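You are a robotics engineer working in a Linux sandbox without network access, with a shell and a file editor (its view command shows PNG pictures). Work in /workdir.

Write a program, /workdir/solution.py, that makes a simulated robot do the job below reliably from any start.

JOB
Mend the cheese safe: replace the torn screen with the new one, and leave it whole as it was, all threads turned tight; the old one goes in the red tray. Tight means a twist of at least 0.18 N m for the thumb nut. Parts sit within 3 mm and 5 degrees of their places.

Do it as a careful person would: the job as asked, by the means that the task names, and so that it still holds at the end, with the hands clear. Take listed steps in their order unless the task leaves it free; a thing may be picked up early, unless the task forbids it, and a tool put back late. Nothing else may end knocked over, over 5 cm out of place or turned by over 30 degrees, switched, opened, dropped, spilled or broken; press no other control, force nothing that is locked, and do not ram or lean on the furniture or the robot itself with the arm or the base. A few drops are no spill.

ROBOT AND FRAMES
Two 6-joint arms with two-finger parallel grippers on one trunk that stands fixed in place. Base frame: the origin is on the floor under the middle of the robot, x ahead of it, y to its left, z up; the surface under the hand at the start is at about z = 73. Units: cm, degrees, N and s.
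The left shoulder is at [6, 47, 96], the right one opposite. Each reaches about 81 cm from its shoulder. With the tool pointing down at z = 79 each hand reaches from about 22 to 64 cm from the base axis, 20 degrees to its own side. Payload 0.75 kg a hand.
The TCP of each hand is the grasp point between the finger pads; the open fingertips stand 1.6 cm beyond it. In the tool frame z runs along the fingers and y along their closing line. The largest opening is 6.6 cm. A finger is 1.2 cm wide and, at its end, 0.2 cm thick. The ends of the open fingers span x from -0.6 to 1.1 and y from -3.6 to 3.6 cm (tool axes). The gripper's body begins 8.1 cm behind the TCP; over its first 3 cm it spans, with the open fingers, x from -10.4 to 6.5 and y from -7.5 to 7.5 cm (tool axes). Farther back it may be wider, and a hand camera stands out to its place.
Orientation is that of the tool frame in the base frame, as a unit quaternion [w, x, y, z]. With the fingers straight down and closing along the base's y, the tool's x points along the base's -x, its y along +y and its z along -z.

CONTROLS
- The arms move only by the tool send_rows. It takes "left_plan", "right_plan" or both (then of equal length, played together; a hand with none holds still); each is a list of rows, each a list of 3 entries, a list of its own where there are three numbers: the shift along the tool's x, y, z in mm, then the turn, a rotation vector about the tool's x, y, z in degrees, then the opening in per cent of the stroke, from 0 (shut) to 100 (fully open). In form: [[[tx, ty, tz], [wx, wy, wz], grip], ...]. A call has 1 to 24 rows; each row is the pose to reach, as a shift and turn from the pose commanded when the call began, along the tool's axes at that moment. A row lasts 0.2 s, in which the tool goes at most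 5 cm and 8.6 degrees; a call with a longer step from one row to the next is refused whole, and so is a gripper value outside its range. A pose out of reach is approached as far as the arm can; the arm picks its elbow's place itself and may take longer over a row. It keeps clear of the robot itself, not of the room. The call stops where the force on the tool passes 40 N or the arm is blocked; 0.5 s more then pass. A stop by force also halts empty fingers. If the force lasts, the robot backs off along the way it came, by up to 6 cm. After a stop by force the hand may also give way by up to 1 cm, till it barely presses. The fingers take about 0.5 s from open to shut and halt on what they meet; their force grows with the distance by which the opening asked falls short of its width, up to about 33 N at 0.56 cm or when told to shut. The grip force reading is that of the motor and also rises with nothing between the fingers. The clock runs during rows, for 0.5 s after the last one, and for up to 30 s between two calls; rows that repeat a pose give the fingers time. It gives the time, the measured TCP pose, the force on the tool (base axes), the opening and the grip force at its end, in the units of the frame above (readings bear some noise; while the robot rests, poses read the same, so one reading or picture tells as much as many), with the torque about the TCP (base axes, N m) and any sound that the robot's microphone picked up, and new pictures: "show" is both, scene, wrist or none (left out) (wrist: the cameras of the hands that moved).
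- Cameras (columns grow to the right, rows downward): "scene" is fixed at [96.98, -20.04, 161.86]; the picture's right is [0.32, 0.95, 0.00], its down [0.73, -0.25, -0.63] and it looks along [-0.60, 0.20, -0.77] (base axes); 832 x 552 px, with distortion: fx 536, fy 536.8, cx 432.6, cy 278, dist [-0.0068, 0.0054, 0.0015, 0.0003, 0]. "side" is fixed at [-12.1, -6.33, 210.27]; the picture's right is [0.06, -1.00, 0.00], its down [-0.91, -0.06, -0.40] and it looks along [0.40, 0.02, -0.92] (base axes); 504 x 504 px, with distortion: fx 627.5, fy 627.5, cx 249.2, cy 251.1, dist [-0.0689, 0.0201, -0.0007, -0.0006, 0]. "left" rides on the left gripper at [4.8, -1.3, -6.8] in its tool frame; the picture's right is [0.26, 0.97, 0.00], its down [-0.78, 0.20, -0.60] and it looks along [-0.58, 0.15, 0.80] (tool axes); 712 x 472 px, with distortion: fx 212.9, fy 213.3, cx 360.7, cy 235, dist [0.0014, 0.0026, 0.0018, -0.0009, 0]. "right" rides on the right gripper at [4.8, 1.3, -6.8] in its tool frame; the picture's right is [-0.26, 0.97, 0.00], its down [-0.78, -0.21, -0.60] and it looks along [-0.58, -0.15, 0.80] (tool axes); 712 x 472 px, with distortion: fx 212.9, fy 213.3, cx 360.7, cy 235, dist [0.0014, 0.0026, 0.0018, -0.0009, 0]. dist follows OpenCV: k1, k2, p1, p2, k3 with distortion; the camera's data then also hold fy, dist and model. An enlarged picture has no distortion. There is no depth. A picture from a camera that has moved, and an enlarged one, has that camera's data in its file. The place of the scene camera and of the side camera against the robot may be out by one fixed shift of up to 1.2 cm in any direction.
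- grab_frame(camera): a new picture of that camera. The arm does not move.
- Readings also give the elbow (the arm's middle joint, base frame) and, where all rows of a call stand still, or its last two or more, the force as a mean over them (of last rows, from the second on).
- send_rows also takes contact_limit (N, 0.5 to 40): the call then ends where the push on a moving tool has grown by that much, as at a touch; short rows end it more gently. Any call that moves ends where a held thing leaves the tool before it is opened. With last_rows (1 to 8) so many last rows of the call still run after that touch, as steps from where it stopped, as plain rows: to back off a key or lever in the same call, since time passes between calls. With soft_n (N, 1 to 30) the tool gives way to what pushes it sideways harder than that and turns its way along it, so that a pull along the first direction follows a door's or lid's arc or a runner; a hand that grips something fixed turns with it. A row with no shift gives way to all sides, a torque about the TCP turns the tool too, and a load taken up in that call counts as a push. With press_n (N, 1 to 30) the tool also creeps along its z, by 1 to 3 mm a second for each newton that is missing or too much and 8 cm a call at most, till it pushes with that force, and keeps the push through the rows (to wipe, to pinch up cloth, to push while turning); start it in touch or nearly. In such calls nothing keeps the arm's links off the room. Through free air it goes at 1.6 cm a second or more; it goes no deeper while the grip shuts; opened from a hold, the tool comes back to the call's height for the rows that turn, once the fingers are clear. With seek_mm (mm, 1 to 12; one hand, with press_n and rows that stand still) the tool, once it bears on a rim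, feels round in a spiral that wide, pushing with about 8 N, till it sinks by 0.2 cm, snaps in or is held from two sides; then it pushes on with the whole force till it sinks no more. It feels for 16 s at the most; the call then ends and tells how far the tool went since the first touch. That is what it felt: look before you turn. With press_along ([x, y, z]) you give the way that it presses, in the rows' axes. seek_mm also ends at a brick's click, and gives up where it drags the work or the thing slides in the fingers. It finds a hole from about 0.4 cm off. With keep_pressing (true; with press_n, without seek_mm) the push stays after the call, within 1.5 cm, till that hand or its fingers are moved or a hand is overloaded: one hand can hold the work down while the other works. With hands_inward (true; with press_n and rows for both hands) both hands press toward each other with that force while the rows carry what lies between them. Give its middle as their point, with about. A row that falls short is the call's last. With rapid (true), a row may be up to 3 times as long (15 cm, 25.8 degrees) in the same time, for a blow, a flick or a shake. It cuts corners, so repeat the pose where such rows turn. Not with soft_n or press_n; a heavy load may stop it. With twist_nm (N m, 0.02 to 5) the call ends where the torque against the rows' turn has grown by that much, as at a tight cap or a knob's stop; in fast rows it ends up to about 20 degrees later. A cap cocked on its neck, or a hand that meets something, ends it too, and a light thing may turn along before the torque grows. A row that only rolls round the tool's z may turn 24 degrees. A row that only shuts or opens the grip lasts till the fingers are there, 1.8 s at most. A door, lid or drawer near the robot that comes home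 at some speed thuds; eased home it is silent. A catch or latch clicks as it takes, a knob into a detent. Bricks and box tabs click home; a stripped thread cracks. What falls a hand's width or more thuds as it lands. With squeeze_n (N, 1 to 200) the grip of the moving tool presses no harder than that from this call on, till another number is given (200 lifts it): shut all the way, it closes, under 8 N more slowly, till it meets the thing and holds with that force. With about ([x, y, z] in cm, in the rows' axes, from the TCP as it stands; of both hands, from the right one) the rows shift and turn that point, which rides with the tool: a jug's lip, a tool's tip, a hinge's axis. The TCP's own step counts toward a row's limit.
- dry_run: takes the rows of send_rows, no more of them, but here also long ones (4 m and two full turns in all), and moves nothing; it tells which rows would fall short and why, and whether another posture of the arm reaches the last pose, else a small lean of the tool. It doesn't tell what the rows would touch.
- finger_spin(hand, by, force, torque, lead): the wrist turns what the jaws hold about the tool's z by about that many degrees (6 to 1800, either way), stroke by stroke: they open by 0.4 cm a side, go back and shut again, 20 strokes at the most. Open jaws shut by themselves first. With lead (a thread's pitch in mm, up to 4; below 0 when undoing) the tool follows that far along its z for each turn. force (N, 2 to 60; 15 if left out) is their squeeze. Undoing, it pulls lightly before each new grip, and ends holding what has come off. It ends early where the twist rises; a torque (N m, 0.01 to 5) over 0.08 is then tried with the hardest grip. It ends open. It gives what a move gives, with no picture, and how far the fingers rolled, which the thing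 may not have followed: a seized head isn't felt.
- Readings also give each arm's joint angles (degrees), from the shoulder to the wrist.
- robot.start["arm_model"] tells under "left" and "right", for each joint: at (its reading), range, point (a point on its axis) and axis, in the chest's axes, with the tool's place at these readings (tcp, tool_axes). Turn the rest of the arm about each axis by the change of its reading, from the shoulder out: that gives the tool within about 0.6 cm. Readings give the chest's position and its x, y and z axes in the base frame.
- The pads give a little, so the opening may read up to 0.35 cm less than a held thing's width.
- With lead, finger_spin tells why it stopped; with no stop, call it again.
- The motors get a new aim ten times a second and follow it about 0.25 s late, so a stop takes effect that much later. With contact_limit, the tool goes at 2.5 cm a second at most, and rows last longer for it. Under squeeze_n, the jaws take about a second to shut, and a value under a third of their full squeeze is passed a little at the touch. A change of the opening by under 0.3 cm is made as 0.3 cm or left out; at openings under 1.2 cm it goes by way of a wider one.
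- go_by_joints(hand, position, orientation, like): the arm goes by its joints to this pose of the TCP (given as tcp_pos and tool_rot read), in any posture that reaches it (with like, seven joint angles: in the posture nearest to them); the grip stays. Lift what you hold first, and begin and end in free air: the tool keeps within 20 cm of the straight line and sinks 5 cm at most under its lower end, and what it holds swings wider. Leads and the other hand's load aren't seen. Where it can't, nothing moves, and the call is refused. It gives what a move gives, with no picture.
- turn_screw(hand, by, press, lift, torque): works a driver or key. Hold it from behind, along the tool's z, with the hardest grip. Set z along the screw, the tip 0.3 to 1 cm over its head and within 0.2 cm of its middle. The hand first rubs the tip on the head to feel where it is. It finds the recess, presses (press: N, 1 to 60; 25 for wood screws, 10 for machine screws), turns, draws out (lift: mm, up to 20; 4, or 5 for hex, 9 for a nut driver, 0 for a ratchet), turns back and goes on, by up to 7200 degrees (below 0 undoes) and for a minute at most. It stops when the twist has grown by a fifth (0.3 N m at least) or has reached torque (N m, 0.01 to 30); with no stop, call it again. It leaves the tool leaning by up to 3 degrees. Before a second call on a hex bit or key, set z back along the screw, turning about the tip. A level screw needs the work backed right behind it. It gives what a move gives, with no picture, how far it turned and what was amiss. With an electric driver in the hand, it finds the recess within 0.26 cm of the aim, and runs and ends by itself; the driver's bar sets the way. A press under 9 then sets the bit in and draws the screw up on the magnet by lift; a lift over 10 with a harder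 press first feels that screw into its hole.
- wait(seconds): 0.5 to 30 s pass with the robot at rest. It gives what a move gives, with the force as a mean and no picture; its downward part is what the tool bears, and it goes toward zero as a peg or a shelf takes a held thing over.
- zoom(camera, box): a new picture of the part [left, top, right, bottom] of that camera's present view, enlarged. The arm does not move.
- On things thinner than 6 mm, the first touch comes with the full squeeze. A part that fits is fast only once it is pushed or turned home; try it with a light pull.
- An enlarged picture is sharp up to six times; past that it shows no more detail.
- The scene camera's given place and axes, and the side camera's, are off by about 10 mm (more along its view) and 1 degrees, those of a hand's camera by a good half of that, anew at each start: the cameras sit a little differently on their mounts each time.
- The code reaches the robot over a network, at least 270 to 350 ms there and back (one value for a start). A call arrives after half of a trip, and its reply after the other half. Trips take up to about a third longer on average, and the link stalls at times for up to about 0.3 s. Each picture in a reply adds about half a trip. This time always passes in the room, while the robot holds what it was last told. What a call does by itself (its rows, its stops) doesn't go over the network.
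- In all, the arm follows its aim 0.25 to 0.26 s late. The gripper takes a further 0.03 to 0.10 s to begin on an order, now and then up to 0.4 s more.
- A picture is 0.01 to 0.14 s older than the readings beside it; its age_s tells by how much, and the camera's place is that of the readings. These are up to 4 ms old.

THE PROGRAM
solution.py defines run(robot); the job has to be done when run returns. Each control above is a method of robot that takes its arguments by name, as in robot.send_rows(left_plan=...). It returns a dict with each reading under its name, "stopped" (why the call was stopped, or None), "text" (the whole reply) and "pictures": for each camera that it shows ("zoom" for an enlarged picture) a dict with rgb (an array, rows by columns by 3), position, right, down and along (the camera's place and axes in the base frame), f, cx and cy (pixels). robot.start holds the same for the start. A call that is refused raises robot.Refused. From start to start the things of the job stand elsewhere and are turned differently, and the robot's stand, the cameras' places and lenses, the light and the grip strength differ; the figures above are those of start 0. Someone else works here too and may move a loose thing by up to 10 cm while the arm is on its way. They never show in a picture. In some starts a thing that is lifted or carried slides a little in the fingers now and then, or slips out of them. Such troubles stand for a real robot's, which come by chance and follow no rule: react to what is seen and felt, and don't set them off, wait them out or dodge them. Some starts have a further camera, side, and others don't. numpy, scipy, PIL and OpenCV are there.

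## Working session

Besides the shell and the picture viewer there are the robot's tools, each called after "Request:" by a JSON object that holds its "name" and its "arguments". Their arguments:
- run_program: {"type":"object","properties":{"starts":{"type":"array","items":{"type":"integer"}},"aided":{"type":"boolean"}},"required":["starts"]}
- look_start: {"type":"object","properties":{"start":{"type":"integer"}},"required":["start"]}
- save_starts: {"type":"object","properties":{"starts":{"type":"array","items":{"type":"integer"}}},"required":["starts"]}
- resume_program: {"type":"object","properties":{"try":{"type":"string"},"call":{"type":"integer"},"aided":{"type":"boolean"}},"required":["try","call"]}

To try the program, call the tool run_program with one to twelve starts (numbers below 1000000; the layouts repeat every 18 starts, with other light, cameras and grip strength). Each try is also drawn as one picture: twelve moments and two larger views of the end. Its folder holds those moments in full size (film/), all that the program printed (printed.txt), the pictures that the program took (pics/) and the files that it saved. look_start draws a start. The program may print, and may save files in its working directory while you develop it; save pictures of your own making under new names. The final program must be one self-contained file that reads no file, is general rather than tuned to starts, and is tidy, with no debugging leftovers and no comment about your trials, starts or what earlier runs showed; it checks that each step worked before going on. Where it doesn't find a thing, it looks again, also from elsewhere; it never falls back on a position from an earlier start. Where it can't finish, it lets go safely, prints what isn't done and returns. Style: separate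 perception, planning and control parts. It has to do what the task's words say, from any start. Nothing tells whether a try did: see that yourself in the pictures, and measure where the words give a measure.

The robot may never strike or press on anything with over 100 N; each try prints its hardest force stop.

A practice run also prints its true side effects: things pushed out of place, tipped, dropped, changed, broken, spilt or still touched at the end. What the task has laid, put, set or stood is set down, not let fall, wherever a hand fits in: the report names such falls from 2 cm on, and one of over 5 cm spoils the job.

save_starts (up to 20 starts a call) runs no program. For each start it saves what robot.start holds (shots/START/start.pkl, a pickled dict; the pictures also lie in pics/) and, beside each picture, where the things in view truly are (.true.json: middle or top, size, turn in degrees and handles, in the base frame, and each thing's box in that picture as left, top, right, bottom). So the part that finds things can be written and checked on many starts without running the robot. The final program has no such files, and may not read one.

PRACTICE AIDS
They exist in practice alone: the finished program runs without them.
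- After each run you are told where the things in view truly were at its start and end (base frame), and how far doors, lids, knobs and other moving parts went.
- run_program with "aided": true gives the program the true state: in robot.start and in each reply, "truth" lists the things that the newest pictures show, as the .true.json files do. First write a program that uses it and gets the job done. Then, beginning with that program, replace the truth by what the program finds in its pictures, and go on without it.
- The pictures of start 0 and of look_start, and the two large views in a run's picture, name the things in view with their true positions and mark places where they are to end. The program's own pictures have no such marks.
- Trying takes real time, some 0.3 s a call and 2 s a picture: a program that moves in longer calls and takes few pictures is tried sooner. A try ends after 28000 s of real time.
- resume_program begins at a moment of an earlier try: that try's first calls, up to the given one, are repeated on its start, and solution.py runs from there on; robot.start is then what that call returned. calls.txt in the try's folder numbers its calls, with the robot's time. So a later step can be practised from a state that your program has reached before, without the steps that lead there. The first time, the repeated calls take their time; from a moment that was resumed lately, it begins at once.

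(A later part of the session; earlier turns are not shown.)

```bash
cd /workdir; cat src/f_plan.py src/g_control.py
```

```text
# ======================================================================== planning

class Bulk:
    """Placed solids, merged for quick distance tests."""

    def __init__(self, placed):
        pairs = [(pose, solid) for pose, solids in placed for solid in solids]
        self.points = np.vstack([apply(pose, solid.wire) for pose, solid in pairs]).astype(np.float32)
        most = max(len(solid.planes) for _, solid in pairs)
        self.planes = np.stack([np.resize(solid.planes, (most, 4)) @ inv(pose) for pose, solid in pairs], 1)

    def distance(self, pose, points):
        """A lower bound on the distance to points that are given in a frame at `pose`."""
        planes = (self.planes @ pose).astype(np.float32)
        return float((planes[..., :3] @ points.T + planes[..., 3:]).max(0).min())

    def gap(self, pose, other):
        """How far this bulk, put at `pose`, stays from another."""
        return min(other.distance(pose, self.points), self.distance(inv(pose), other.points))


def upright_grip(height, deep, yaw, lean):
    """A hand's pose on an upright round part: the pads at `height`, the fingertips `deep` below that."""
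    aside = lean / 140
    reach = (deep - (0.78 - aside) * np.sin(np.radians(lean))) / np.cos(np.radians(lean))
    return frame(pointing(yaw, lean), (0, 0, height)) @ shift(-aside, 0, reach - FINGER_END)


def nut_grip(yaw, lean, raised=0.0):
    return upright_grip(NUT_MIDDLE, 0.7 + np.clip(raised, 0, 0.3), yaw, lean)


def knob_grip(yaw, lean):
    return upright_grip(KNOB_MIDDLE, 1.1, yaw, lean)


def bar_grip(along, lean, roll):
    """A hand's pose on a screen's top bar."""
    return frame(pointing(90, lean) @ rot_z(roll), (0, along, SCREEN_TALL - 0.75)) @ shift(z=1.25 - FINGER_END)


def side_grip(way, roll):
    """A hand's pose on the middle of one of a screen's side bars."""
    return frame(rot([90 * way, 0, 0]), (0, 0, SCREEN_TALL / 2)) @ shift(z=SCREEN_HALF - SCREEN_TALL) @ bar_grip(0, 0, roll)


# How a part is felt into place: the points that have to enter, how far they are swept across and along the line
# between them, and how far the first is drawn in along that line.
Fitting = namedtuple("Fitting", "ends across along inset")
NUT_FITTING = Fitting([(0, 0, 0)], 0.25, 0.25, 0)
ROOF_FITTING = Fitting([(*stud[:2, 3], 0) for stud in STUDS], 0.28, 0.28, 0)
SCREEN_FITTING = Fitting([(0, y, 0) for y in span(SCREEN_HALF)], 0.42, 0, 0.25)


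def feeling_in(mouth, fitting, end):
    """Poses that sweep one end of a tilted part down into its place, and poses that then sweep in the other end."""
    pivot, length = frame(rot_z(heading(end) - 90), end), 2 * norm(end)

    def place(across, along, height, rise, swing):
        turn = np.degrees([-rise, 0, swing]) / length if length else np.zeros(3)
        return mouth @ pivot @ frame(rot(turn), (across, along, height)) @ inv(pivot)

    rows = np.arange(72 if fitting.along else 43)
    swell = np.sin(rows * np.pi / 36) if fitting.along else 1
    across, along = swell * np.sin(rows * np.pi / 4.2), swell * np.cos(rows * np.pi / 4.2)
    heights = np.linspace(0.25, -0.5, len(rows))
    first = [place(fitting.across * x, fitting.along * y - fitting.inset, z, 1.1, 0) for x, y, z in zip(across, along, heights)]
    second = [place(0, fitting.inset * y, -0.5, 0.9, 0) for y in (-0.6, -0.1, 0.4, 0.8)]
    second += [place(0, 0.6 * fitting.along * y + 0.8 * fitting.inset, -0.5, z + 0.5, 1.15 * fitting.across * x)
               for x, y, z in zip(across, along, heights)]
    return [first, second][:len(fitting.ends)]


def raised(pose, *heights):
    return [shift(z=height) @ pose for height in heights]


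def longest_run(flags):
    """The slice of the longest run of true values."""
    edges = np.flatnonzero(np.diff(np.r_[0, flags, 0].astype(int))).reshape(-1, 2)
    return slice(*max(edges, key=np.ptp, default=(0, 0)))


Strokes = namedtuple("Strokes", "side lean yaws helper")


class Planner:
    """Chooses grips, places and routes that the arms can reach without meeting anything."""
    REACH = 59.3

    def __init__(self, world):
        self.world = world
        self.bare = None

    def bearing(self, side, point):
        return heading(point - self.world.arms[side].shoulder)

    def by_distance(self, point):
        """The arms, the nearer one first."""
        return sorted(self.world.arms, key=lambda side: norm(point - self.world.arms[side].shoulder))

    def posture(self, side, pose):
        """The joint angles for a pose, or None where the arm cannot take it well."""
        arm = self.world.arms[side]
        if not 22 < arm.stretch(pose) < self.REACH:
            return None
        joints = arm.posture(pose)
        within = (joints > arm.limits[:, 0] + 8) & (joints < arm.limits[:, 1] - 8)
        return joints if within.all() and joints[4] > 18 and abs(joints[3]) < 100 else None

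    def reaches(self, side, poses):
        """Whether an arm can go through the poses without turning its wrist round."""
        postures = []
        for pose in poses:
            postures.append(self.posture(side, pose))
            if postures[-1] is None or abs(postures[-1] - postures[0]).max() > 120:
                return False
        return True

    def body(self, side):
        """A hand with what it holds, in its tool frame."""
        world = self.world
        return Bulk([(world.within(side, name), world.shape(name).bulk) for name in [side, *world.held(side)]])

    def room(self, side, without=()):
        """All that a hand must keep clear of."""
        world = self.world
        names = {*world.things, *world.arms} - {side, *world.held(side), *without}
        return Bulk([(np.eye(4), [ROBOT_BEAM])] + [(world.pose(name), world.shape(name).bulk) for name in names])

    def fits(self, side, poses, body, room, margin):
        return self.reaches(side, poses) and all(body.gap(pose, room) > margin for pose in poses)

    # -------------------------------------------------------------------- routes and views

    def overhead(self, side, pose, height):
        """A pose raised to some height, and drawn in towards the shoulder as far as that takes."""
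        inward = rot_z(self.bearing(side, pose[:3, 3])) @ (-1, 0, 0)
        pose = shift(z=max(height - pose[2, 3], 0)) @ pose
        for _ in range(20):
            if self.world.arms[side].stretch(pose) < self.REACH - 0.5:
                break
            pose = shift(*inward) @ pose
        return pose

    def joint_path(self, side, stops):
        arm = self.world.arms[side]
        path = []
        for a, b in zip(stops, stops[1:]):
            first, last = arm.inverse(a), arm.inverse(b)
            count = int(max(abs(last - first).max() / 6, norm(b[:3, 3] - a[:3, 3]) / 3)) + 1
            path += [arm.forward(joints) for joints in np.linspace(first, last, count + 1)[1:]]
        return path

    def route(self, side, target, margin=3.0):
        """Poses from where a hand is to `target`: directly if that is clear, else by a detour, or None."""
        start, body, room = self.world.pose(side), self.body(side), self.room(side)
        ends = [(pose[:3, 3], body.gap(pose, room)) for pose in (start, target)]

        def shortfall(pose):
            wanted = min(margin, *(gap - 0.2 + 0.15 * norm(pose[:3, 3] - point) for point, gap in ends))
            return (wanted - body.gap(pose, room)) / max(wanted, 0.3)

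        out, back = (self.overhead(side, pose @ shift(z=-9), 0) for pose in (start, target))
        detours = [[], [back], [out], [out, back]]
        for height in (97, 102, 107, 112, 117):
            up, over = self.overhead(side, start, height), self.overhead(side, target, height)
            detours += [[up], [over], [up, over]]
        detours += [[first, self.rest(side), last] for first, last in product((out, up), (back, over))]
        tried = []
        for detour in detours:
            path = self.joint_path(side, [start, *detour, target])
            tried.append((max(map(shortfall, path)), path))
            if tried[-1][0] <= 0:
                break
        worst, path = min(tried, key=lambda entry: entry[0])
        return path if worst < 0.55 else None

    def way_out(self, side):
        """The nearest pose above a hand that is well clear of everything."""
        pose, body, room = self.world.pose(side), self.body(side), self.room(side)
        ways = [self.overhead(side, pose, pose[2, 3] + height) for height in range(0, 17, 2)]
        return next((way for way in ways if body.gap(way, room) > 2), ways[2])

    def rest(self, side, swing=0):
        """A pose out of the other arm's way, from which the hand's camera overlooks the table."""
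        shoulder = self.world.arms[side].shoulder
        way = (swing - 25) * np.sign(shoulder[1])
        return frame(pointing(way, 15), shoulder + rot_z(way) @ (24, 0, 14))

    def view(self, side, target, distance, bearings=None, leans=range(10, 61, 5), rolls=(0,)):
        """The route to the first clear pose that points the hand at `target`, or None."""
        body, room = self.body(side), self.room(side)
        for bearing, lean, roll in product(bearings or [self.bearing(side, target)], leans, rolls):
            pose = frame(pointing(bearing, lean) @ rot_z(roll), target) @ shift(z=-distance)
            path = self.fits(side, [pose], body, room, 2.5) and self.route(side, pose)
            if path:
                return path
        return None

    # -------------------------------------------------------------------- nuts and roof

    def strokes(self, nut):
        """Which hand turns a nut, how it leans, through which headings, and where the other holds the roof."""
        best = max((self.strokes_by(side, nut) for side in OTHER), key=lambda plan: len(plan.yaws) - plan.lean / 8)
        if len(best.yaws) < 6:
            raise Trouble(f"neither hand has room to turn {nut}")
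        return best

    def strokes_by(self, side, nut):
        place, body = shift(*self.world.pose(nut)[:3, 3]), Bulk([(np.eye(4), hand(4.0).bulk)])
        safe, room = Bulk([(self.world.pose("safe"), ROOFED_SAFE.bulk)]), self.room(side, (nut, "safe", *OTHER))

        def clear(pose):
            return self.reaches(side, raised(pose, 0, 1)) and body.gap(pose, safe) > 0.3 and body.gap(pose, room) > 1.5

        yaws = self.bearing(side, place[:3, 3]) + np.arange(-150, 151, 4)
        sweeps = {lean: yaws[longest_run([clear(place @ nut_grip(yaw, lean)) for yaw in yaws])] for lean in range(0, 43, 6)}
        lean = max(sweeps, key=lambda lean: len(sweeps[lean]) - lean / 6)
        yaws, best = sweeps[lean], Strokes(side, lean, [], None)
        for helper in self.steadying(OTHER[side], place[:3, 3]):
            other = Bulk([(helper, hand(0.0).bulk)])
            free = yaws[longest_run([body.gap(place @ nut_grip(yaw, lean), other) > 2.2 for yaw in yaws])]
            if len(free) > 1.1 * len(best.yaws):
                best = Strokes(side, lean, free, helper)
            if len(best.yaws) >= 0.9 * len(yaws):
                break
        return best

    def steadying(self, side, away_from):
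        """Poses in which shut fingers touch the roof, those far from a point first."""
        body, room = Bulk([(np.eye(4), hand(0.0).bulk)]), self.room(side, OTHER)
        points = sorted(apply(self.world.pose("safe"), ring(6.8, ROOF_TOP)), key=lambda point: -norm(point - away_from))
        for point, lean, swing in product(points[:11], (45, 58, 30), (0, -30, 30)):
            pose = frame(pointing(self.bearing(side, point) + swing, lean), point) @ shift(-0.78, 0, -FINGER_END)
            if self.reaches(side, raised(pose, -1, 4)) and body.gap(shift(z=0.8) @ pose, room) > 0.7:
                yield pose

    def upright_hold(self, grip, name, lift, goal, without=()):
        """An arm, its grip's yaw and lean for lifting a round part, and the place that `goal` finds for that grip."""
        place, body = self.world.pose(name), Bulk([(np.eye(4), hand(4.5).bulk)])
        for lean, side, swing in product(range(0, 43, 6), self.by_distance(place[:3, 3]), (0, -25, 25, -50, 50, -75, 75)):
            yaw = self.bearing(side, place[:3, 3]) + swing
            pose = unturned(place) @ grip(yaw, lean)
            room = self.room(side, (name, self.world.root(name), "table", OTHER[side], *without))
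            if self.fits(side, raised(pose, 0, lift), body, room, 1.5):
                found = goal(side, inv(place) @ pose)
                if found is not None:
                    return side, yaw, lean, found
        raise Trouble(f"neither hand can take {name}")

    def setting(self, side, grip, places, lift, without=()):
        """The first of some places at which a hand can put down what it holds by `grip`."""
        body, room = Bulk([(np.eye(4), hand(4.5).bulk)]), self.room(side, (*without, OTHER[side]))
        return next((place for place in places if self.fits(side, raised(place @ grip, 0, lift), body, room, 0.25)), None)

    def parking(self, side, name, grip, half):
        """A place on the bare table for a thing of some half width that is held by `grip`, or None."""
        offsets = GRID - self.world.arms[side].shoulder[:2]
        bearings = np.degrees(np.arctan2(offsets[..., 1], offsets[..., 0]))
        bare, spots = np.pad(self.bare, 20), []
        for yaw in range(0, 360, 15):
            cells = np.round(apply(frame(rot_z(yaw)), ring(half, 0, 6) + ring(half / 2, 0))[:, :2] + 20).astype(int)
            free = np.min([bare[x:x + len(GRID), y:y + GRID.shape[1]] for x, y in cells], 0)
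            swing = wrap(yaw + heading(-grip[:3, 0]) - bearings)
            score = np.minimum(free, 5) - abs(swing) / 50 - abs(norm(offsets, axis=-1) - 44) / 12
            spots += [(score[x, y], *GRID[x, y], yaw) for x, y in np.argwhere((free > 1.9) & (abs(swing) < 80))
                      if x % 2 == y % 2 == 0]
        body = Bulk([(np.eye(4), self.world.shape(name).bulk), (grip, hand(4.5).bulk)])
        room = self.room(side, (name, "table", OTHER[side]))
        for _, x, y, yaw in sorted(spots, reverse=True):
            place = self.world.pose("table") @ frame(rot_z(yaw), (x, y, 0))
            if self.reaches(side, raised(place @ grip, 0, 8)) and body.gap(place, room) > 3:
                return place
        return None

    # -------------------------------------------------------------------- screens

    def screen_hold(self, side, stands):
        """The plainest grip on a screen's top bar with which an arm can lift it out of each of some places.

        `stands` lists, for each place, the poses that the screen may have there, its lift, and what is around it.
        Returns the grip and the pose for each place, or None.
        """
        body = Bulk([(np.eye(4), hand(2.5).bulk)])
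        grips = sorted(product(np.arange(-4, 4.1, 1), range(-60, 61, 5), (0, 180)),
                       key=lambda grip: 4 * abs(grip[0]) + abs(grip[1]))
        found = []
        for along, lean, roll in grips:
            grip, cost = bar_grip(along, lean, roll), 4 * abs(along) + abs(lean)
            if found and cost > found[0][0]:
                break
            poses = [next((pose for pose in poses if self.reaches(side, raised(pose @ grip, lift, 0))
                           and body.gap(pose @ grip, around) > 0.5), None) for poses, lift, around in stands]
            if all(pose is not None for pose in poses):
                twist = max(abs(self.posture(side, pose @ grip)[5]) for pose in poses)
                found = sorted(found + [(cost + twist / 12, grip, poses)], key=lambda entry: entry[0])
        return found[0][1:] if found else None

    def slot_stand(self, side, slot, turns=(0,)):
        safe, others = self.world.pose("safe"), ("safe", "torn screen", "new screen", *OTHER)
        around = Bulk([(safe, SAFE_FRAME + [part.moved(SLOTS[other]) for other in range(4) if other != slot
                                             for part in SCREEN.bulk])]
                      + [(self.world.pose(name), self.world.shape(name).bulk)
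                         for name in self.world.things if name not in others])
        return [safe @ SLOTS[slot] @ frame(rot_z(turn)) for turn in turns], SCREEN_LIFT, around

    def handover(self, giver, grip):
        """A screen's pose between the hands, and the grip in which the other hand takes it there."""
        taker, body = OTHER[giver], Bulk([(np.eye(4), hand(4.0).bulk)])
        loaded, room = self.body(giver), self.room(giver, OTHER)
        for x, y, z, yaw, turn, way, roll in product((36, 42, 30), (0, -6, 6), (105, 109), (0, 180), (45, -45, 30, -30, 60, -60),
                                                     (-1, 1), (0, 180)):
            screen = frame(rot_z(yaw) @ rot([turn, 0, 0]), (x, y, z)) @ shift(z=-SCREEN_TALL / 2)
            giving, taking = screen @ grip, screen @ side_grip(way, roll)
            if (self.fits(giver, [giving, giving @ shift(z=-5)], loaded, room, 3)
                    and self.fits(taker, [taking, taking @ shift(z=-7)], body, room, 3)
                    and abs(self.posture(taker, taking)[5]) < 100 and body.gap(taking, Bulk([(giving, hand(4.0).bulk)])) > 2):
                return screen, side_grip(way, roll)
        raise Trouble("the hands cannot pass the screen to each other")

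    def laying(self, side, opening):
        """How a hand that holds a screen by its side lays it in the tray.

        Returns the pose that stands the screen's far edge on the tray's floor, and the poses in which the open
        hand lets the near edge down on its lower finger and draws that finger out.
        """
        tray, body = self.world.pose("tray"), Bulk([(np.eye(4), hand(opening).bulk)])
        room, length = self.room(side, ("tray", "table", OTHER[side])), 2 * SCREEN_HALF
        ways = sorted(range(0, 360, 90), key=lambda way: abs(wrap(way + heading(tray[:3, 0]) - self.bearing(side, tray[:3, 3]))))
        for way, slope, roll in product(ways, (55, 50, 60, 45, 65), (90, -90)):
            hinge = tray @ frame(rot_z(way)) @ shift(TRAY_INSIDE - 0.5, 0, TRAY_FLOOR)

            def leaning(angle, gap):
                edge = hinge @ frame(rot([0, angle, 0])) @ shift(-length) @ frame(rot([0, -angle, 0]))
                return edge @ frame(pointing(0, 90 - slope)) @ shift(-gap / 2, 0, 2 - FINGER_END) @ frame(rot_z(roll))

            lowest = np.degrees(np.arcsin((0.4 + 2 * np.sin(np.radians(slope))) / length))
            path = [leaning(angle, opening) for angle in np.linspace(slope - 7, lowest, 14)]
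            backward = hinge[:3, :3] @ (-0.25, 0, 0.04)
            path += [shift(*backward * step) @ path[-1] for step in range(1, 7)]
            path += [path[-1] @ shift(z=-depth) for depth in (0.5, 1.5, 3, 5, 7)]
            standing = leaning(slope, SCREEN_THICK)
            if self.fits(side, [shift(z=5) @ standing, standing, *path[::4]], body, room, 2):
                return standing, path
        raise Trouble(f"the {side} hand cannot reach into the tray")


# ======================================================================== control

class Stopped(Trouble):
    """The robot ended a move early."""


class Arm:
    """Takes one hand to true poses, making up for its joints' offsets, sag and friction.

    A joint comes to rest at its aim, plus its sag, less what it sticks. The sag, the sticking and the pose that
    the robot takes as commanded are only roughly known, and are learnt from every move through free air.
    """
    STICK = np.array([0.2, 0.7, 0.48, 0.11, 0.1, 0.26])
    SAG_DOUBT = np.full(6, 0.22)

    def __init__(self, robot, world, side):
        self.robot, self.world, self.side, self.kinematics = robot, world, side, world.arms[side]
        self.habits, self.grip, self.loaded = Belief(), 100.0, False
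        self.habits.reset("sag", self.SAG_DOUBT)
        self.habits.reset("stick", 0.2 * self.STICK)
        self.take_in(robot.start)
        self.guess_command()

    def take_in(self, reply):
        self.reply = reply
        joints = self.reading("joint angles")[Kinematics.JOINTS]
        self.world.moved_to(self.side, self.kinematics.refined(joints, self.reading("tcp_pos")))
        self.world.openings[self.side] = self.opening

    def reading(self, name):
        return np.array(self.reply[f"{self.side}_{name}"])

    @property
    def pose(self):
        return self.world.pose(self.side)

    @property
    def joints(self):
        return self.world.joints[self.side]

    @property
    def opening(self):
        return float(self.reading("opening"))

    @property
    def empty(self):
        return self.opening < 0.15

    @property
    def twist(self):
        """The torque that the wrist's last joint bears, with its friction."""
        return -float(self.reading("wrist_torque") @ self.pose[:3, 2])

    @property
    def stick(self):
        return self.STICK + self.habits.of("stick")

    def guess_command(self):
        """Begin anew from the readings, where the robot has moved the commanded pose by itself."""
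        self.command, self.way = self.kinematics.forward(self.joints - self.kinematics.sag(self.joints)), np.zeros(6)
        self.pivot = shift(*self.command[:3, 3])
        self.habits.reset("command", (0.4, 0.4, 0.6, 0.6, 0.6, 0.6))

    def learn(self, travel):
        keep = np.full(6, np.exp(-abs(travel).max() / 12))
        self.habits.fade("sag", keep, self.SAG_DOUBT)
        self.habits.fade("stick", keep ** 0.25, 0.2 * self.STICK)
        tool, jacobian = self.kinematics.jacobian(self.joints)
        levers = np.eye(6)
        levers[:3, 3:] = np.radians(np.cross(np.eye(3), tool[:3, 3] - self.pivot[:3, 3])).T
        sag = self.kinematics.sag(self.joints) + self.habits.of("sag")
        miss = self.joints - (self.kinematics.inverse(self.command) + sag - self.way * self.stick)
        noise = np.where((abs(travel) > 0.03) & (abs(self.way) > 0.9), 0.18, 0.1 + 3 * self.STICK)
        self.habits.measure(np.hstack([np.eye(6), -np.diag(self.way), np.linalg.solve(jacobian, levers)]), miss, noise)
        self.command = self.pivot @ nudge(self.habits.of("command")) @ inv(self.pivot) @ self.command
        self.habits.mean[self.habits.slots["command"]] = 0

    def send(self, commands, grips=None, free=True, **options):
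        """Play commanded poses as rows. `free` tells that the hand touches nothing fixed."""
        grips, before = [self.grip] * len(commands) if grips is None else grips, self.joints
        for first in range(0, len(commands), 24):
            batch = list(zip(commands, grips))[first:first + 24]
            steps = [step_of(inv(self.command) @ command) for command, _ in batch]
            rows = [[(10 * step[:3]).tolist(), step[3:].tolist(), float(grip)] for step, (_, grip) in zip(steps, batch)]
            self.take_in(self.robot.send_rows(**{self.side + "_plan": rows}, **options))
            self.command, self.grip = batch[-1]
            if self.reply["stopped"]:
                self.guess_command()
                raise Stopped(f"the {self.side} arm {self.reply['stopped']}")
            if self.loaded and self.empty:
                raise Stopped(f"the {self.side} hand has lost what it held")
        if free and abs(self.joints - before).max() > 0.1:
            self.learn(self.joints - before)

    def joints_for(self, pose):
        """The readings that the joints give when the hand truly is at `pose`."""
        return self.kinematics.inverse(pose) - self.world.offsets(self.side)

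    def rows_to(self, last, command, widest=8.4):
        step = step_of(inv(last) @ command)
        count = int(max(norm(step[:3]) / 4.8, norm(step[3:]) / widest)) + 1
        return [blend(last, command, (row + 1) / count) for row in range(count)]

    def commands_for(self, poses, widest=8.4):
        """The commands that take the hand through true poses, each joint led by what it sticks."""
        commands, joints = [self.command], self.joints
        for pose in poses:
            ahead = self.joints_for(pose)
            self.way, joints = np.clip(self.way + 8 * (ahead - joints), -1, 1), ahead
            sag = self.kinematics.sag(ahead) + self.habits.of("sag") * np.exp(-abs(ahead - self.joints).max() / 12)
            commands += self.rows_to(commands[-1], self.kinematics.forward(ahead - sag + self.way * self.stick), widest)
        return commands[1:]

    def follow(self, poses, **options):
        """Go through poses, easing into the last one."""
        before = poses[-2] if len(poses) > 1 else self.pose
        if norm(step_of(inv(before) @ poses[-1]) / (1, 1, 1, 3, 3, 3)) > 0.8:
            poses = poses[:-1] + [blend(before, poses[-1], share) for share in (0.55, 0.88, 1)]
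        self.send(self.commands_for(poses), **options)

    def go(self, pose, pace=2.0, **options):
        """A straight move, at `pace` cm a row at the most."""
        start = self.pose
        step = step_of(inv(start) @ pose)
        count = int(max(norm(step[:3]) / pace, norm(step[3:]) / 6.8)) + 1
        self.follow([blend(start, pose, (row + 1) / count) for row in range(count)], **options)

    def rise(self, height, pace=2.0, **options):
        self.go(shift(z=height) @ self.pose, pace, **options)

    def draw_up(self, height, pace):
        """Lift something out of its seat, making up for its weight."""
        target = shift(z=height) @ self.pose
        self.go(target, pace, free=False)
        self.settle(target, 0.3, 0.25)

    def settle(self, pose, across=0.07, upright=0.15, rounds=5):
        """Correct what friction has left of a move through free air."""
        for _ in range(rounds):
            error = pose[:3, 3] - self.pose[:3, 3]
            if norm(error[:2]) < across and abs(error[2]) < upright and norm(turn_of(pose @ inv(self.pose))) < 0.7:
                break
            short = self.joints_for(pose) - self.joints
            short *= abs(short) > 0.05
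            way = np.where(short, np.sign(short), self.way)
            aim = self.kinematics.inverse(self.command) + 0.9 * short + 0.8 * (way - self.way) * self.stick
            self.way = way
            self.send(self.rows_to(self.command, self.kinematics.forward(aim)), free=False)

    def open_to(self, opening):
        grip, self.loaded = min(100.0, 100 * opening / WIDEST), False
        if abs(grip - self.grip) > 1:
            self.send([self.command], [grip], free=False)

    def shut(self):
        self.send([self.command] * 3, [0.0] * 3, free=False)
```

```bash
cd /workdir; cat src/a_geometry.py src/b_shapes.py src/e_search.py
```

```text
"""Mend the cheese safe: swap its torn screen for the new one and close it up again.

Lengths are in cm, angles in degrees, and a pose is a 4 x 4 matrix. The parts of this file:
geometry, shapes, perception, planning, control, and the job itself.
"""
from collections import namedtuple
from functools import lru_cache
from itertools import product

import cv2
import numpy as np
from numpy.linalg import inv, norm
from scipy.spatial import ConvexHull
from scipy.spatial.transform import Rotation


class Trouble(Exception):
    """A step could not be done."""


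# ======================================================================== geometry

OTHER = {"left": "right", "right": "left"}


def rot(vector):
    return cv2.Rodrigues(np.radians(np.asarray(vector, float)))[0]


def rot_z(angle):
    return rot([0, 0, angle])


def turn_of(pose):
    """The rotation vector of a pose or a rotation matrix."""
    return np.degrees(Rotation.from_matrix(pose[:3, :3]).as_rotvec())


def frame(rotation=None, origin=(0, 0, 0)):
    pose = np.eye(4)
    if rotation is not None:
        pose[:3, :3] = rotation
    pose[:3, 3] = origin
    return pose


def shift(x=0.0, y=0.0, z=0.0):
    return frame(None, (x, y, z))


def nudge(step):
    """The pose of a shift and a rotation vector."""
    return frame(rot(step[3:]), step[:3])


def step_of(pose):
    return np.r_[pose[:3, 3], turn_of(pose)]


def apply(pose, points):
    return np.asarray(points, float) @ pose[:3, :3].T + pose[:3, 3]


def blend(a, b, share):
    turn = turn_of(b[:3, :3] @ a[:3, :3].T)
    return frame(rot(turn * share) @ a[:3, :3], a[:3, 3] + share * (b[:3, 3] - a[:3, 3]))


def squared_up(axes):
    u, _, v = np.linalg.svd(np.array(axes, float).T)
    return u @ v


def heading(vector):
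    return float(np.degrees(np.arctan2(vector[1], vector[0])))


def wrap(angle, period=360.0):
    return (angle + period / 2) % period - period / 2


def angle_about(axis, a, b):
    """The turn about an axis that takes one vector towards another."""
    return np.degrees(np.arctan2(axis @ np.cross(a, b), a @ b - (a @ axis) * (b @ axis)))


def levelled(pose):
    """The upright pose with the same place and heading."""
    return frame(rot_z(heading(pose[:3, 0])), pose[:3, 3])


def unturned(pose):
    """The pose with the same place and z axis that is the least turned."""
    return frame(Rotation.align_vectors([pose[:3, 2]], [(0, 0, 1)])[0].as_matrix(), pose[:3, 3])


def tilt(pose):
    return float(np.degrees(np.arccos(np.clip(pose[2, 2], -1, 1))))


def pointing(yaw, lean=0.0):
    """Fingers down, closing across the heading `yaw`, their tips leaning towards that heading."""
    return rot_z(yaw) @ rot([0, 180 - lean, 0])


class Kinematics:
    """One arm's six joints, from the robot's own description."""
    JOINTS = [0, 1, 3, 4, 5, 6]
    GIVE = np.array([0, 0.023, 0.019, 0.05, 0.04, 0.5])

    def __init__(self, start, side):
        model = start["arm_model"][side]
        chest = frame(squared_up(start["chest axes"]), start["chest position"])
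        self.home = np.array(model["at"])[self.JOINTS]
        self.limits = np.array(model["range"])[self.JOINTS]
        self.points = apply(chest, np.array(model["point"])[self.JOINTS])
        axes = np.array(model["axis"])[self.JOINTS] @ chest[:3, :3].T
        self.axes = axes / norm(axes, axis=1)[:, None]
        self.tool = chest @ frame(squared_up(model["tool_axes"]), model["tcp"])
        self.shoulder = self.points[1]
        self.wrist = apply(inv(self.tool), self.points[4])

    def chain(self, joints):
        links = [np.eye(4)]
        for axis, point, angle in zip(self.axes, self.points, joints - self.home):
            turn = rot(axis * angle)
            links.append(links[-1] @ frame(turn, point - turn @ point))
        return links

    def forward(self, joints):
        return self.chain(joints)[-1] @ self.tool

    def jacobian(self, joints):
        links = self.chain(joints)
        tool = links[-1] @ self.tool
        axes = np.array([link[:3, :3] @ axis for link, axis in zip(links, self.axes)])
        points = np.array([apply(link, point) for link, point in zip(links, self.points)])
        return tool, np.vstack([np.radians(np.cross(axes, tool[:3, 3] - points)).T, axes.T])

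    def posture(self, pose):
        """The joint angles for a pose, with the elbow up and the wrist bent down."""
        axes, wrist = self.axes, apply(pose, self.wrist) - self.shoulder
        upper, lower = self.points[2] - self.shoulder, self.points[4] - self.points[2]
        bend = (wrist @ wrist - upper @ upper - lower @ lower) / (2 * norm(upper) * norm(lower))
        turns = np.zeros(6)
        turns[0] = angle_about(axes[0], upper + lower, wrist)
        turns[2] = np.degrees(np.arccos(np.clip(bend, -1, 0.998))) - angle_about(axes[2], upper, lower)
        turns[1] = angle_about(axes[1], upper + rot(axes[2] * turns[2]) @ lower, rot(-axes[0] * turns[0]) @ wrist)
        rest = (inv(self.chain(self.home + turns)[-1]) @ pose @ inv(self.tool))[:3, :3]
        along = rest @ axes[5]
        turns[4] = np.degrees(np.arccos(np.clip(axes[3] @ along, -1, 1))) - angle_about(axes[4], axes[3], axes[5])
        turns[3] = angle_about(axes[3], rot(axes[4] * turns[4]) @ axes[5], along)
        turns[5] = turn_of(rot(-axes[4] * turns[4]) @ rot(-axes[3] * turns[3]) @ rest) @ axes[5]
        return wrap(self.home + turns)

    def inverse(self, pose):
        """The posture, made exact."""
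        joints = self.posture(pose)
        tool, jacobian = self.jacobian(joints)
        error = np.r_[pose[:3, 3] - tool[:3, 3], turn_of(pose @ inv(tool))]
        return joints + np.clip(np.linalg.solve(jacobian, error), -0.5, 0.5)

    def refined(self, joints, position):
        """Coarse joint readings, corrected by the finer reading of the tool's position."""
        tool, jacobian = self.jacobian(joints)
        return joints + np.linalg.pinv(jacobian[:3]) @ (position - tool[:3, 3])

    def stretch(self, pose):
        """How far the wrist is from the shoulder."""
        return norm(apply(pose, self.wrist) - self.shoulder)

    def sag(self, joints):
        """How far the soft joints give under the arm's own weight."""
        tool, jacobian = self.jacobian(joints)
        weight = tool[:3, :3] @ [-1.5, 0, -12]
        levers = -np.degrees(jacobian[2]) - np.cross(jacobian[3:].T, weight)[:, 2]
        return self.GIVE * levers


# ======================================================================== shapes

class Solid:
    """A convex body. One without a colour is never looked for: it only hides what is behind it."""

    def __init__(self, corners, colour=None):
        self.corners, self.colour = np.array(corners, float), colour
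        self.middle = self.corners.mean(0)
        hull = ConvexHull(self.corners)
        self.planes = np.unique(hull.equations.round(6), axis=0)
        pairs = [(i, j) for i, around in enumerate(hull.neighbors) for j in around
                 if j > i and norm(hull.equations[i] - hull.equations[j]) > 1e-5]
        self.ends = np.array([self.corners[np.intersect1d(hull.simplices[i], hull.simplices[j])]
                              for i, j in pairs])
        self.sides = hull.equations[np.array(pairs)]
        self.wire = np.vstack([np.linspace(a, b, min(int(norm(b - a) / 1.2) + 2, 16)) for a, b in self.ends])

    def moved(self, pose):
        return Solid(apply(pose, self.corners), self.colour)

    def outline(self, eye, spacing):
        """Points along the silhouette as seen from `eye`: the columns of an Outline."""
        facing = self.sides @ np.r_[eye, 1] > 0
        rim = facing[:, 0] != facing[:, 1]
        starts, spans = self.ends[rim, 0], self.ends[rim, 1] - self.ends[rim, 0]
        lengths = norm(spans, axis=1)
        counts = np.round(lengths / spacing + 0.2).astype(int)
        which = np.repeat(np.arange(len(counts)), counts)
        shares = (np.arange(len(which)) - (np.cumsum(counts) - counts)[which] + 0.5) / counts[which]
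        return (starts[which] + spans[which] * shares[:, None], (spans / lengths[:, None])[which],
                -self.sides[rim, :, :3].sum(1)[which], lengths[which] / counts[which],
                np.full(len(which), self.colour))

    def hides(self, eye, points):
        height = self.planes @ np.r_[eye, 1] + 0.02
        rate = (points - eye) @ self.planes[:, :3].T
        crossing = -height / np.where(abs(rate) < 1e-9, 1e-9, rate)
        enter = np.where(rate < 0, crossing, -np.inf).max(1)
        leave = np.where(rate >= 0, crossing, np.inf).min(1)
        return (enter < leave) & (enter < 1) & (leave > 0)


def box(x, y, z, colour=None, bevel=0.0):
    """A box between the given bounds, with its edges cut back by `bevel`."""
    corners = np.array([[a, b, c] for a in x for b in y for c in z], float)
    if bevel:
        inward = bevel * np.sign(corners.mean(0) - corners)
        corners = np.vstack([corners + inward * (1 - axis) for axis in np.eye(3)])
    return Solid(corners, colour)


def turned(profile, colour=None, half=0.0):
    """An upright round body from its (radius, height) profile; with `half`, a square one with round corners."""
    angles = np.radians(np.arange(7.5, 360, 15))
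    around = np.c_[np.cos(angles), np.sin(angles)]
    return Solid([[*(radius * way + half * np.sign(way)), height] for radius, height in profile for way in around],
                 colour)


def moved(solids, pose):
    return [solid.moved(pose) for solid in solids]


def span(half):
    return -half, half


def marks(colour, weight, points):
    """Places where a thing shows a colour or, with a negative weight, does not."""
    return [(*point, colour, weight / len(points)) for point in points]


def ring(half, height, count=4):
    return [apply(frame(rot_z(turn)), (half, along, height)) for turn in (0, 90, 180, 270)
            for along in np.linspace(-half, half, count, endpoint=False)]


def finger_section(side, opening, back, swell=0.0):
    return [[x, side * (opening / 2 + y), FINGER_END - back]
            for x in (-0.23 - 0.324 * back - swell, 0.78 + 0.205 * back + swell)
            for y in (0.01 + 0.085 * back - swell, 0.17 + 0.433 * back + swell)]


@lru_cache(maxsize=None)
def hand(opening):
    """A hand in its tool frame."""
    def finger(side, tip, root, swell=0.0, colour=None):
        return Solid(finger_section(side, opening, tip, swell) + finger_section(side, opening, root, swell), colour)

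    seen = [part for side in (-1, 1) for part in (finger(side, 0, 2.6, colour="black"), finger(side, 2.2, 7, 0.1))]
    bulk = [part for side in (-1, 1) for part in (finger(side, 0, 4), finger(side, 4, 9.7, 0.4))]
    return Shape(seen, bulk + HAND_BODY, [])


# What a thing looks like, what must not be hit, and the colours by which it is found.
Shape = namedtuple("Shape", "solids bulk marks")
NOTHING = Shape([], [], [])

TABLE_HEIGHT = 73.0
TABLE = Shape([], [box((0, 100), span(85), (-20, 0))], [])
ROBOT_BEAM = box((-15, 17), span(60), (60, 90))
FINGER_END, WIDEST = 1.62, 6.6
HAND_BODY = [Solid([[x, y, z] for x, z in ((3, -9), (3, -7.4), (5.6, -6.1), (6.6, -7.6), (6.2, -9))
                    for y in span(2.6)]),
             box((-4, 3.5), span(7.5), (-15, -8.1)), box((-11.8, -4), span(2.8), (-15, -8.1)),
             box(span(3.5), span(3.5), (-24, -15))]

# A nut's, the roof's and a screen's frames have their origin in the middle of the underside.
NUT_WIDTH, NUT_MIDDLE, PITCH, THREAD = 2.6, 1.1, 0.1, 0.6
NUT = Shape([turned([(1.22, 0.55), (1.3, 0.62), (1.3, 1.53), (1.22, 1.6)], "brass"),
             turned([(0.68, 0), (0.68, 0.6)], "brass")],
            [box(span(1.2), span(1.2), (0, 1.6))],
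            marks("brass", 1, [(0, 0, 1.2), *ring(0.5, 1.2, 1)]) + marks("brass", -1, ring(2.8, 1.2, 2)))

KNOB_WIDTH, KNOB_MIDDLE = 2.7, 3.1
ROOF = Shape([box(span(9.6), span(9.6), (0, 1), "white"), box(span(9.6), span(9.6), (0.99, 1), "white"),
              turned([(1.1, 2.2), (1.35, 2.45), (1.35, 3.7), (1.1, 4.0)], "blue"), turned([(1.1, 1), (0.9, 2.3)])],
             [box(span(9.6), span(9.6), (0, 1)), box(span(1.25), span(1.25), (1, 4))],
             marks("blue", 0.5, [(0, 0, 3)]) + marks("pale", 0.5, ring(5, 1) + ring(8.4, 1))
             + marks("pale", -0.3, ring(11, 1)) + marks("blue", -0.6, ring(5, 1)))

SCREEN_THICK, SCREEN_HALF, SCREEN_TALL, SCREEN_LIFT = 0.68, 6.84, 12.9, 14.0
SCREEN = Shape([*(box(span(0.34), span(SCREEN_HALF), z, "blue", 0.08) for z in ((0, 1.5), (11.4, 12.9))),
                *(box(span(0.34), y, (0, 12.9), "blue", 0.08) for y in ((-6.84, -5.34), (5.34, 6.84))),
                box(span(0.02), span(5.4), (1.4, 11.5))],
               [box(span(0.34), span(SCREEN_HALF), (0, SCREEN_TALL))], [])

# The other frames have their origin on the table, under the thing's middle.
HOLDER_SLOT = shift(z=1.0)
HOLDER = Shape([box(span(4), span(8.5), (0, 3), "wood", 0.1)], [box(span(4), span(8.5), (0, 3))], [])
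FULL_HOLDER = Shape(HOLDER.solids + moved(SCREEN.solids, HOLDER_SLOT), HOLDER.bulk + moved(SCREEN.bulk, HOLDER_SLOT),
                    marks("blue", 0.35, [(0, y, 13.2) for y in range(-6, 7, 2)])
                    + marks("blue", 0.35, [(0, y, z) for y in span(6.1) for z in (5, 8, 11)])
                    + marks("blue", -0.4, [(0, y, z) for y in (-9, 0, 9) for z in (8, 16)])
                    + marks("wood", 0.3, [(x, y, 3) for x in span(2.5) for y in (-7.5, -3, 3, 7.5)]))

TRAY_FLOOR, TRAY_INSIDE = 0.4, 8.7
TRAY = Shape([turned([(1.15, 0), (1.42, 2.5)], "red", 7.5)], [box(span(9), span(9), (0, 2.5))],
             marks("red", 1, ring(3, 1) + ring(7.6, 1)) + marks("red", -1, ring(10.8, 1)))

POST_TOP, ROOF_TOP, STUD_TOP = 15.2, 16.2, 17.6
ROOF_SEAT = shift(z=POST_TOP)
STUDS = [shift(-7.75, 7.75, ROOF_TOP), shift(7.75, -7.75, ROOF_TOP)]
SLOTS = [frame(rot_z(turn)) @ shift(-7.4, 0, 2.2) for turn in (0, 90, 180, 270)]
STUD = Shape([turned([(0.25, 0), (0.25, STUD_TOP - ROOF_TOP)], "brass")], [], [])
POST = [box((6.9, 8.5), (6.9, 8.5), (2.2, POST_TOP), "white"), box((6.35, 7), (6.35, 7), (2.2, POST_TOP)),
        box((7.8, 8.5), (6.35, 8.5), (2.2, POST_TOP), "white"), box((6.35, 8.5), (7.8, 8.5), (2.2, POST_TOP), "white")]
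BARE_STUD = turned([(0.25, -1), (0.25, STUD_TOP - ROOF_TOP)], "brass")
STUD_BULK = [box(span(0.25), span(0.25), (-1, 1.4)).moved(stud) for stud in STUDS]
SAFE_BULK = [box(span(8.8), span(8.8), (0, POST_TOP))] + STUD_BULK
SAFE_FRAME = [box((6.35, 8.5), (6.35, 8.5), (0, POST_TOP)).moved(frame(rot_z(turn)))
              for turn in (0, 90, 180, 270)] + STUD_BULK
ROOF_MARKS = [(x, y, z + POST_TOP, *rest) for x, y, z, *rest in ROOF.marks]
ROOFED_SAFE = Shape(moved(ROOF.solids, ROOF_SEAT) + SAFE_BULK[:1], moved(ROOF.bulk, ROOF_SEAT) + SAFE_BULK, ROOF_MARKS)
SHUT_SAFE = Shape(ROOFED_SAFE.solids + [part.moved(stud) for stud in STUDS for part in NUT.solids],
                  ROOFED_SAFE.bulk + [part.moved(stud) for stud in STUDS for part in NUT.bulk],
                  ROOF_MARKS + marks("brass", 0.6, [apply(stud, (0, 0, 1.2)) for stud in STUDS]))


@lru_cache(maxsize=None)
def open_safe(empty=None):
    """The safe without its roof, and without the screen of one slot."""
    slots = [slot for index, slot in enumerate(SLOTS) if index != empty]
    solids = [part.moved(slot) for slot in slots for part in SCREEN.solids]
    solids += [part.moved(frame(rot_z(turn))) for turn in (0, 90, 180, 270) for part in POST]
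    solids += [BARE_STUD.moved(stud) for stud in STUDS] + [box(span(8.8), span(8.8), (0, 2.2))]
    bars = [apply(slot, (0, y, 12.2)) for slot in slots for y in (-5, -2, 2, 5)]
    return Shape(solids, SAFE_BULK, marks("blue", 1, bars) + marks("blue", -0.5, ring(11, 14.4) + ring(4, 14.4)))


# ======================================================================== perception: searching the table

GRID = np.stack(np.meshgrid(np.arange(0.0, 101), np.arange(-85.0, 86), indexing="ij"), -1)


def seen_from_above(picture, camera, height):
    """A picture's colours over the grid at some height; black where it shows nothing."""
    points = apply(inv(camera), np.dstack([GRID, np.full(GRID.shape[:2], height)]))
    pixels = picture.project(points)
    return picture.colours(pixels) * (picture.inside(pixels, 1) & (points[..., 2] > 2))[..., None]


def tint(rgb):
    return (rgb + 3) / (rgb.sum(-1, keepdims=True) + 9)


class Survey:
    """A picture laid over the table, for finding things by their colours and for finding free room."""

    def __init__(self, world, picture):
        self.picture, self.camera = picture, world.pose(picture.camera + " camera")
        self.height = world.pose("table")[2, 3]
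        middle = seen_from_above(picture, self.camera, self.height)[40:80, 45:125].reshape(-1, 3)
        middle = middle[~is_black(middle)]
        self.table = np.median(middle, 0) if len(middle) > 200 else np.zeros(3)

    def is_table(self, rgb):
        shade = rgb.sum(-1) / (self.table.sum() + 1)
        return (norm(tint(rgb) - tint(self.table), axis=-1) < 0.022) & (shade > 0.45) & (shade < 1.6)

    def mask(self, colour, height):
        rgb = seen_from_above(self.picture, self.camera, self.height + height)
        if colour == "pale":
            return np.float32(is_white(rgb) & ~self.is_table(rgb))
        return np.float32(self.is_table(rgb) if colour == "table" else COLOURS[colour](rgb))

    def best_place(self, shape, allowed):
        """The score and the pose on the table at which a thing's marks fit best."""
        masks = {key: self.mask(*key) for key in {(colour, z) for _, _, z, colour, _ in shape.marks}}
        masks = {key: np.pad(cv2.GaussianBlur(mask, (0, 0), 0.6), 16) for key, mask in masks.items()}
        found = []
        for yaw in range(-90, 90, 5):
            score = np.zeros(GRID.shape[:2], np.float32)
            for x, y, z, colour, weight in shape.marks:
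                row, column = np.round(rot_z(yaw)[:2, :2] @ (x, y) + 16).astype(int)
                score += weight * masks[colour, z][row:row + len(score), column:column + score.shape[1]]
            cell = np.unravel_index(np.argmax(score * allowed), score.shape)
            found.append((float(score[cell]), frame(rot_z(yaw), (*GRID[cell], 0))))
        return max(found, key=lambda place: place[0])


def likely_places(surveys, shape, allowed):
    """Where the pictures show a thing, the place with the most support first."""
    found = [survey.best_place(shape, allowed) for survey in surveys]

    def support(place):
        return place[0] ** 3 + sum(score ** 3 for score, pose in found if norm(pose[:2, 3] - place[1][:2, 3]) < 6)

    return [pose for score, pose in sorted(found, key=support, reverse=True) if score > 0.25]


def near(point, distance):
    return norm(GRID - point[:2], axis=-1) < distance


def bare_table(surveys):
    """For each cell of the grid, how far it is from the nearest one not seen to be bare table."""
    bare = np.uint8(np.max([survey.mask("table", 0) for survey in surveys], 0))
    bare = cv2.morphologyEx(bare, cv2.MORPH_CLOSE, np.ones((2, 2), np.uint8))
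    return cv2.distanceTransform(np.pad(bare, 1), cv2.DIST_L2, 5)[1:-1, 1:-1]


def tear_area(world, picture, slot):
    """How much of a tear's red-brown rim a picture shows in the mesh of one of the safe's slots, in square cm."""
    cells = np.stack(np.meshgrid(0, np.arange(-4.8, 4.9, 0.1), np.arange(2.0, 11, 0.1)), -1)[:, 0]
    pixels = picture.project(apply(world.within(picture.camera + " camera", "safe") @ SLOTS[slot], cells))
    r, g, b = np.moveaxis(picture.colours(pixels), -1, 0)
    rusty = np.uint8((r > 1.22 * g) & (g > 1.04 * b) & (r > 30) & picture.inside(pixels))
    return 0.01 * cv2.morphologyEx(rusty, cv2.MORPH_TOPHAT, np.ones((11, 11), np.uint8)).sum()
```

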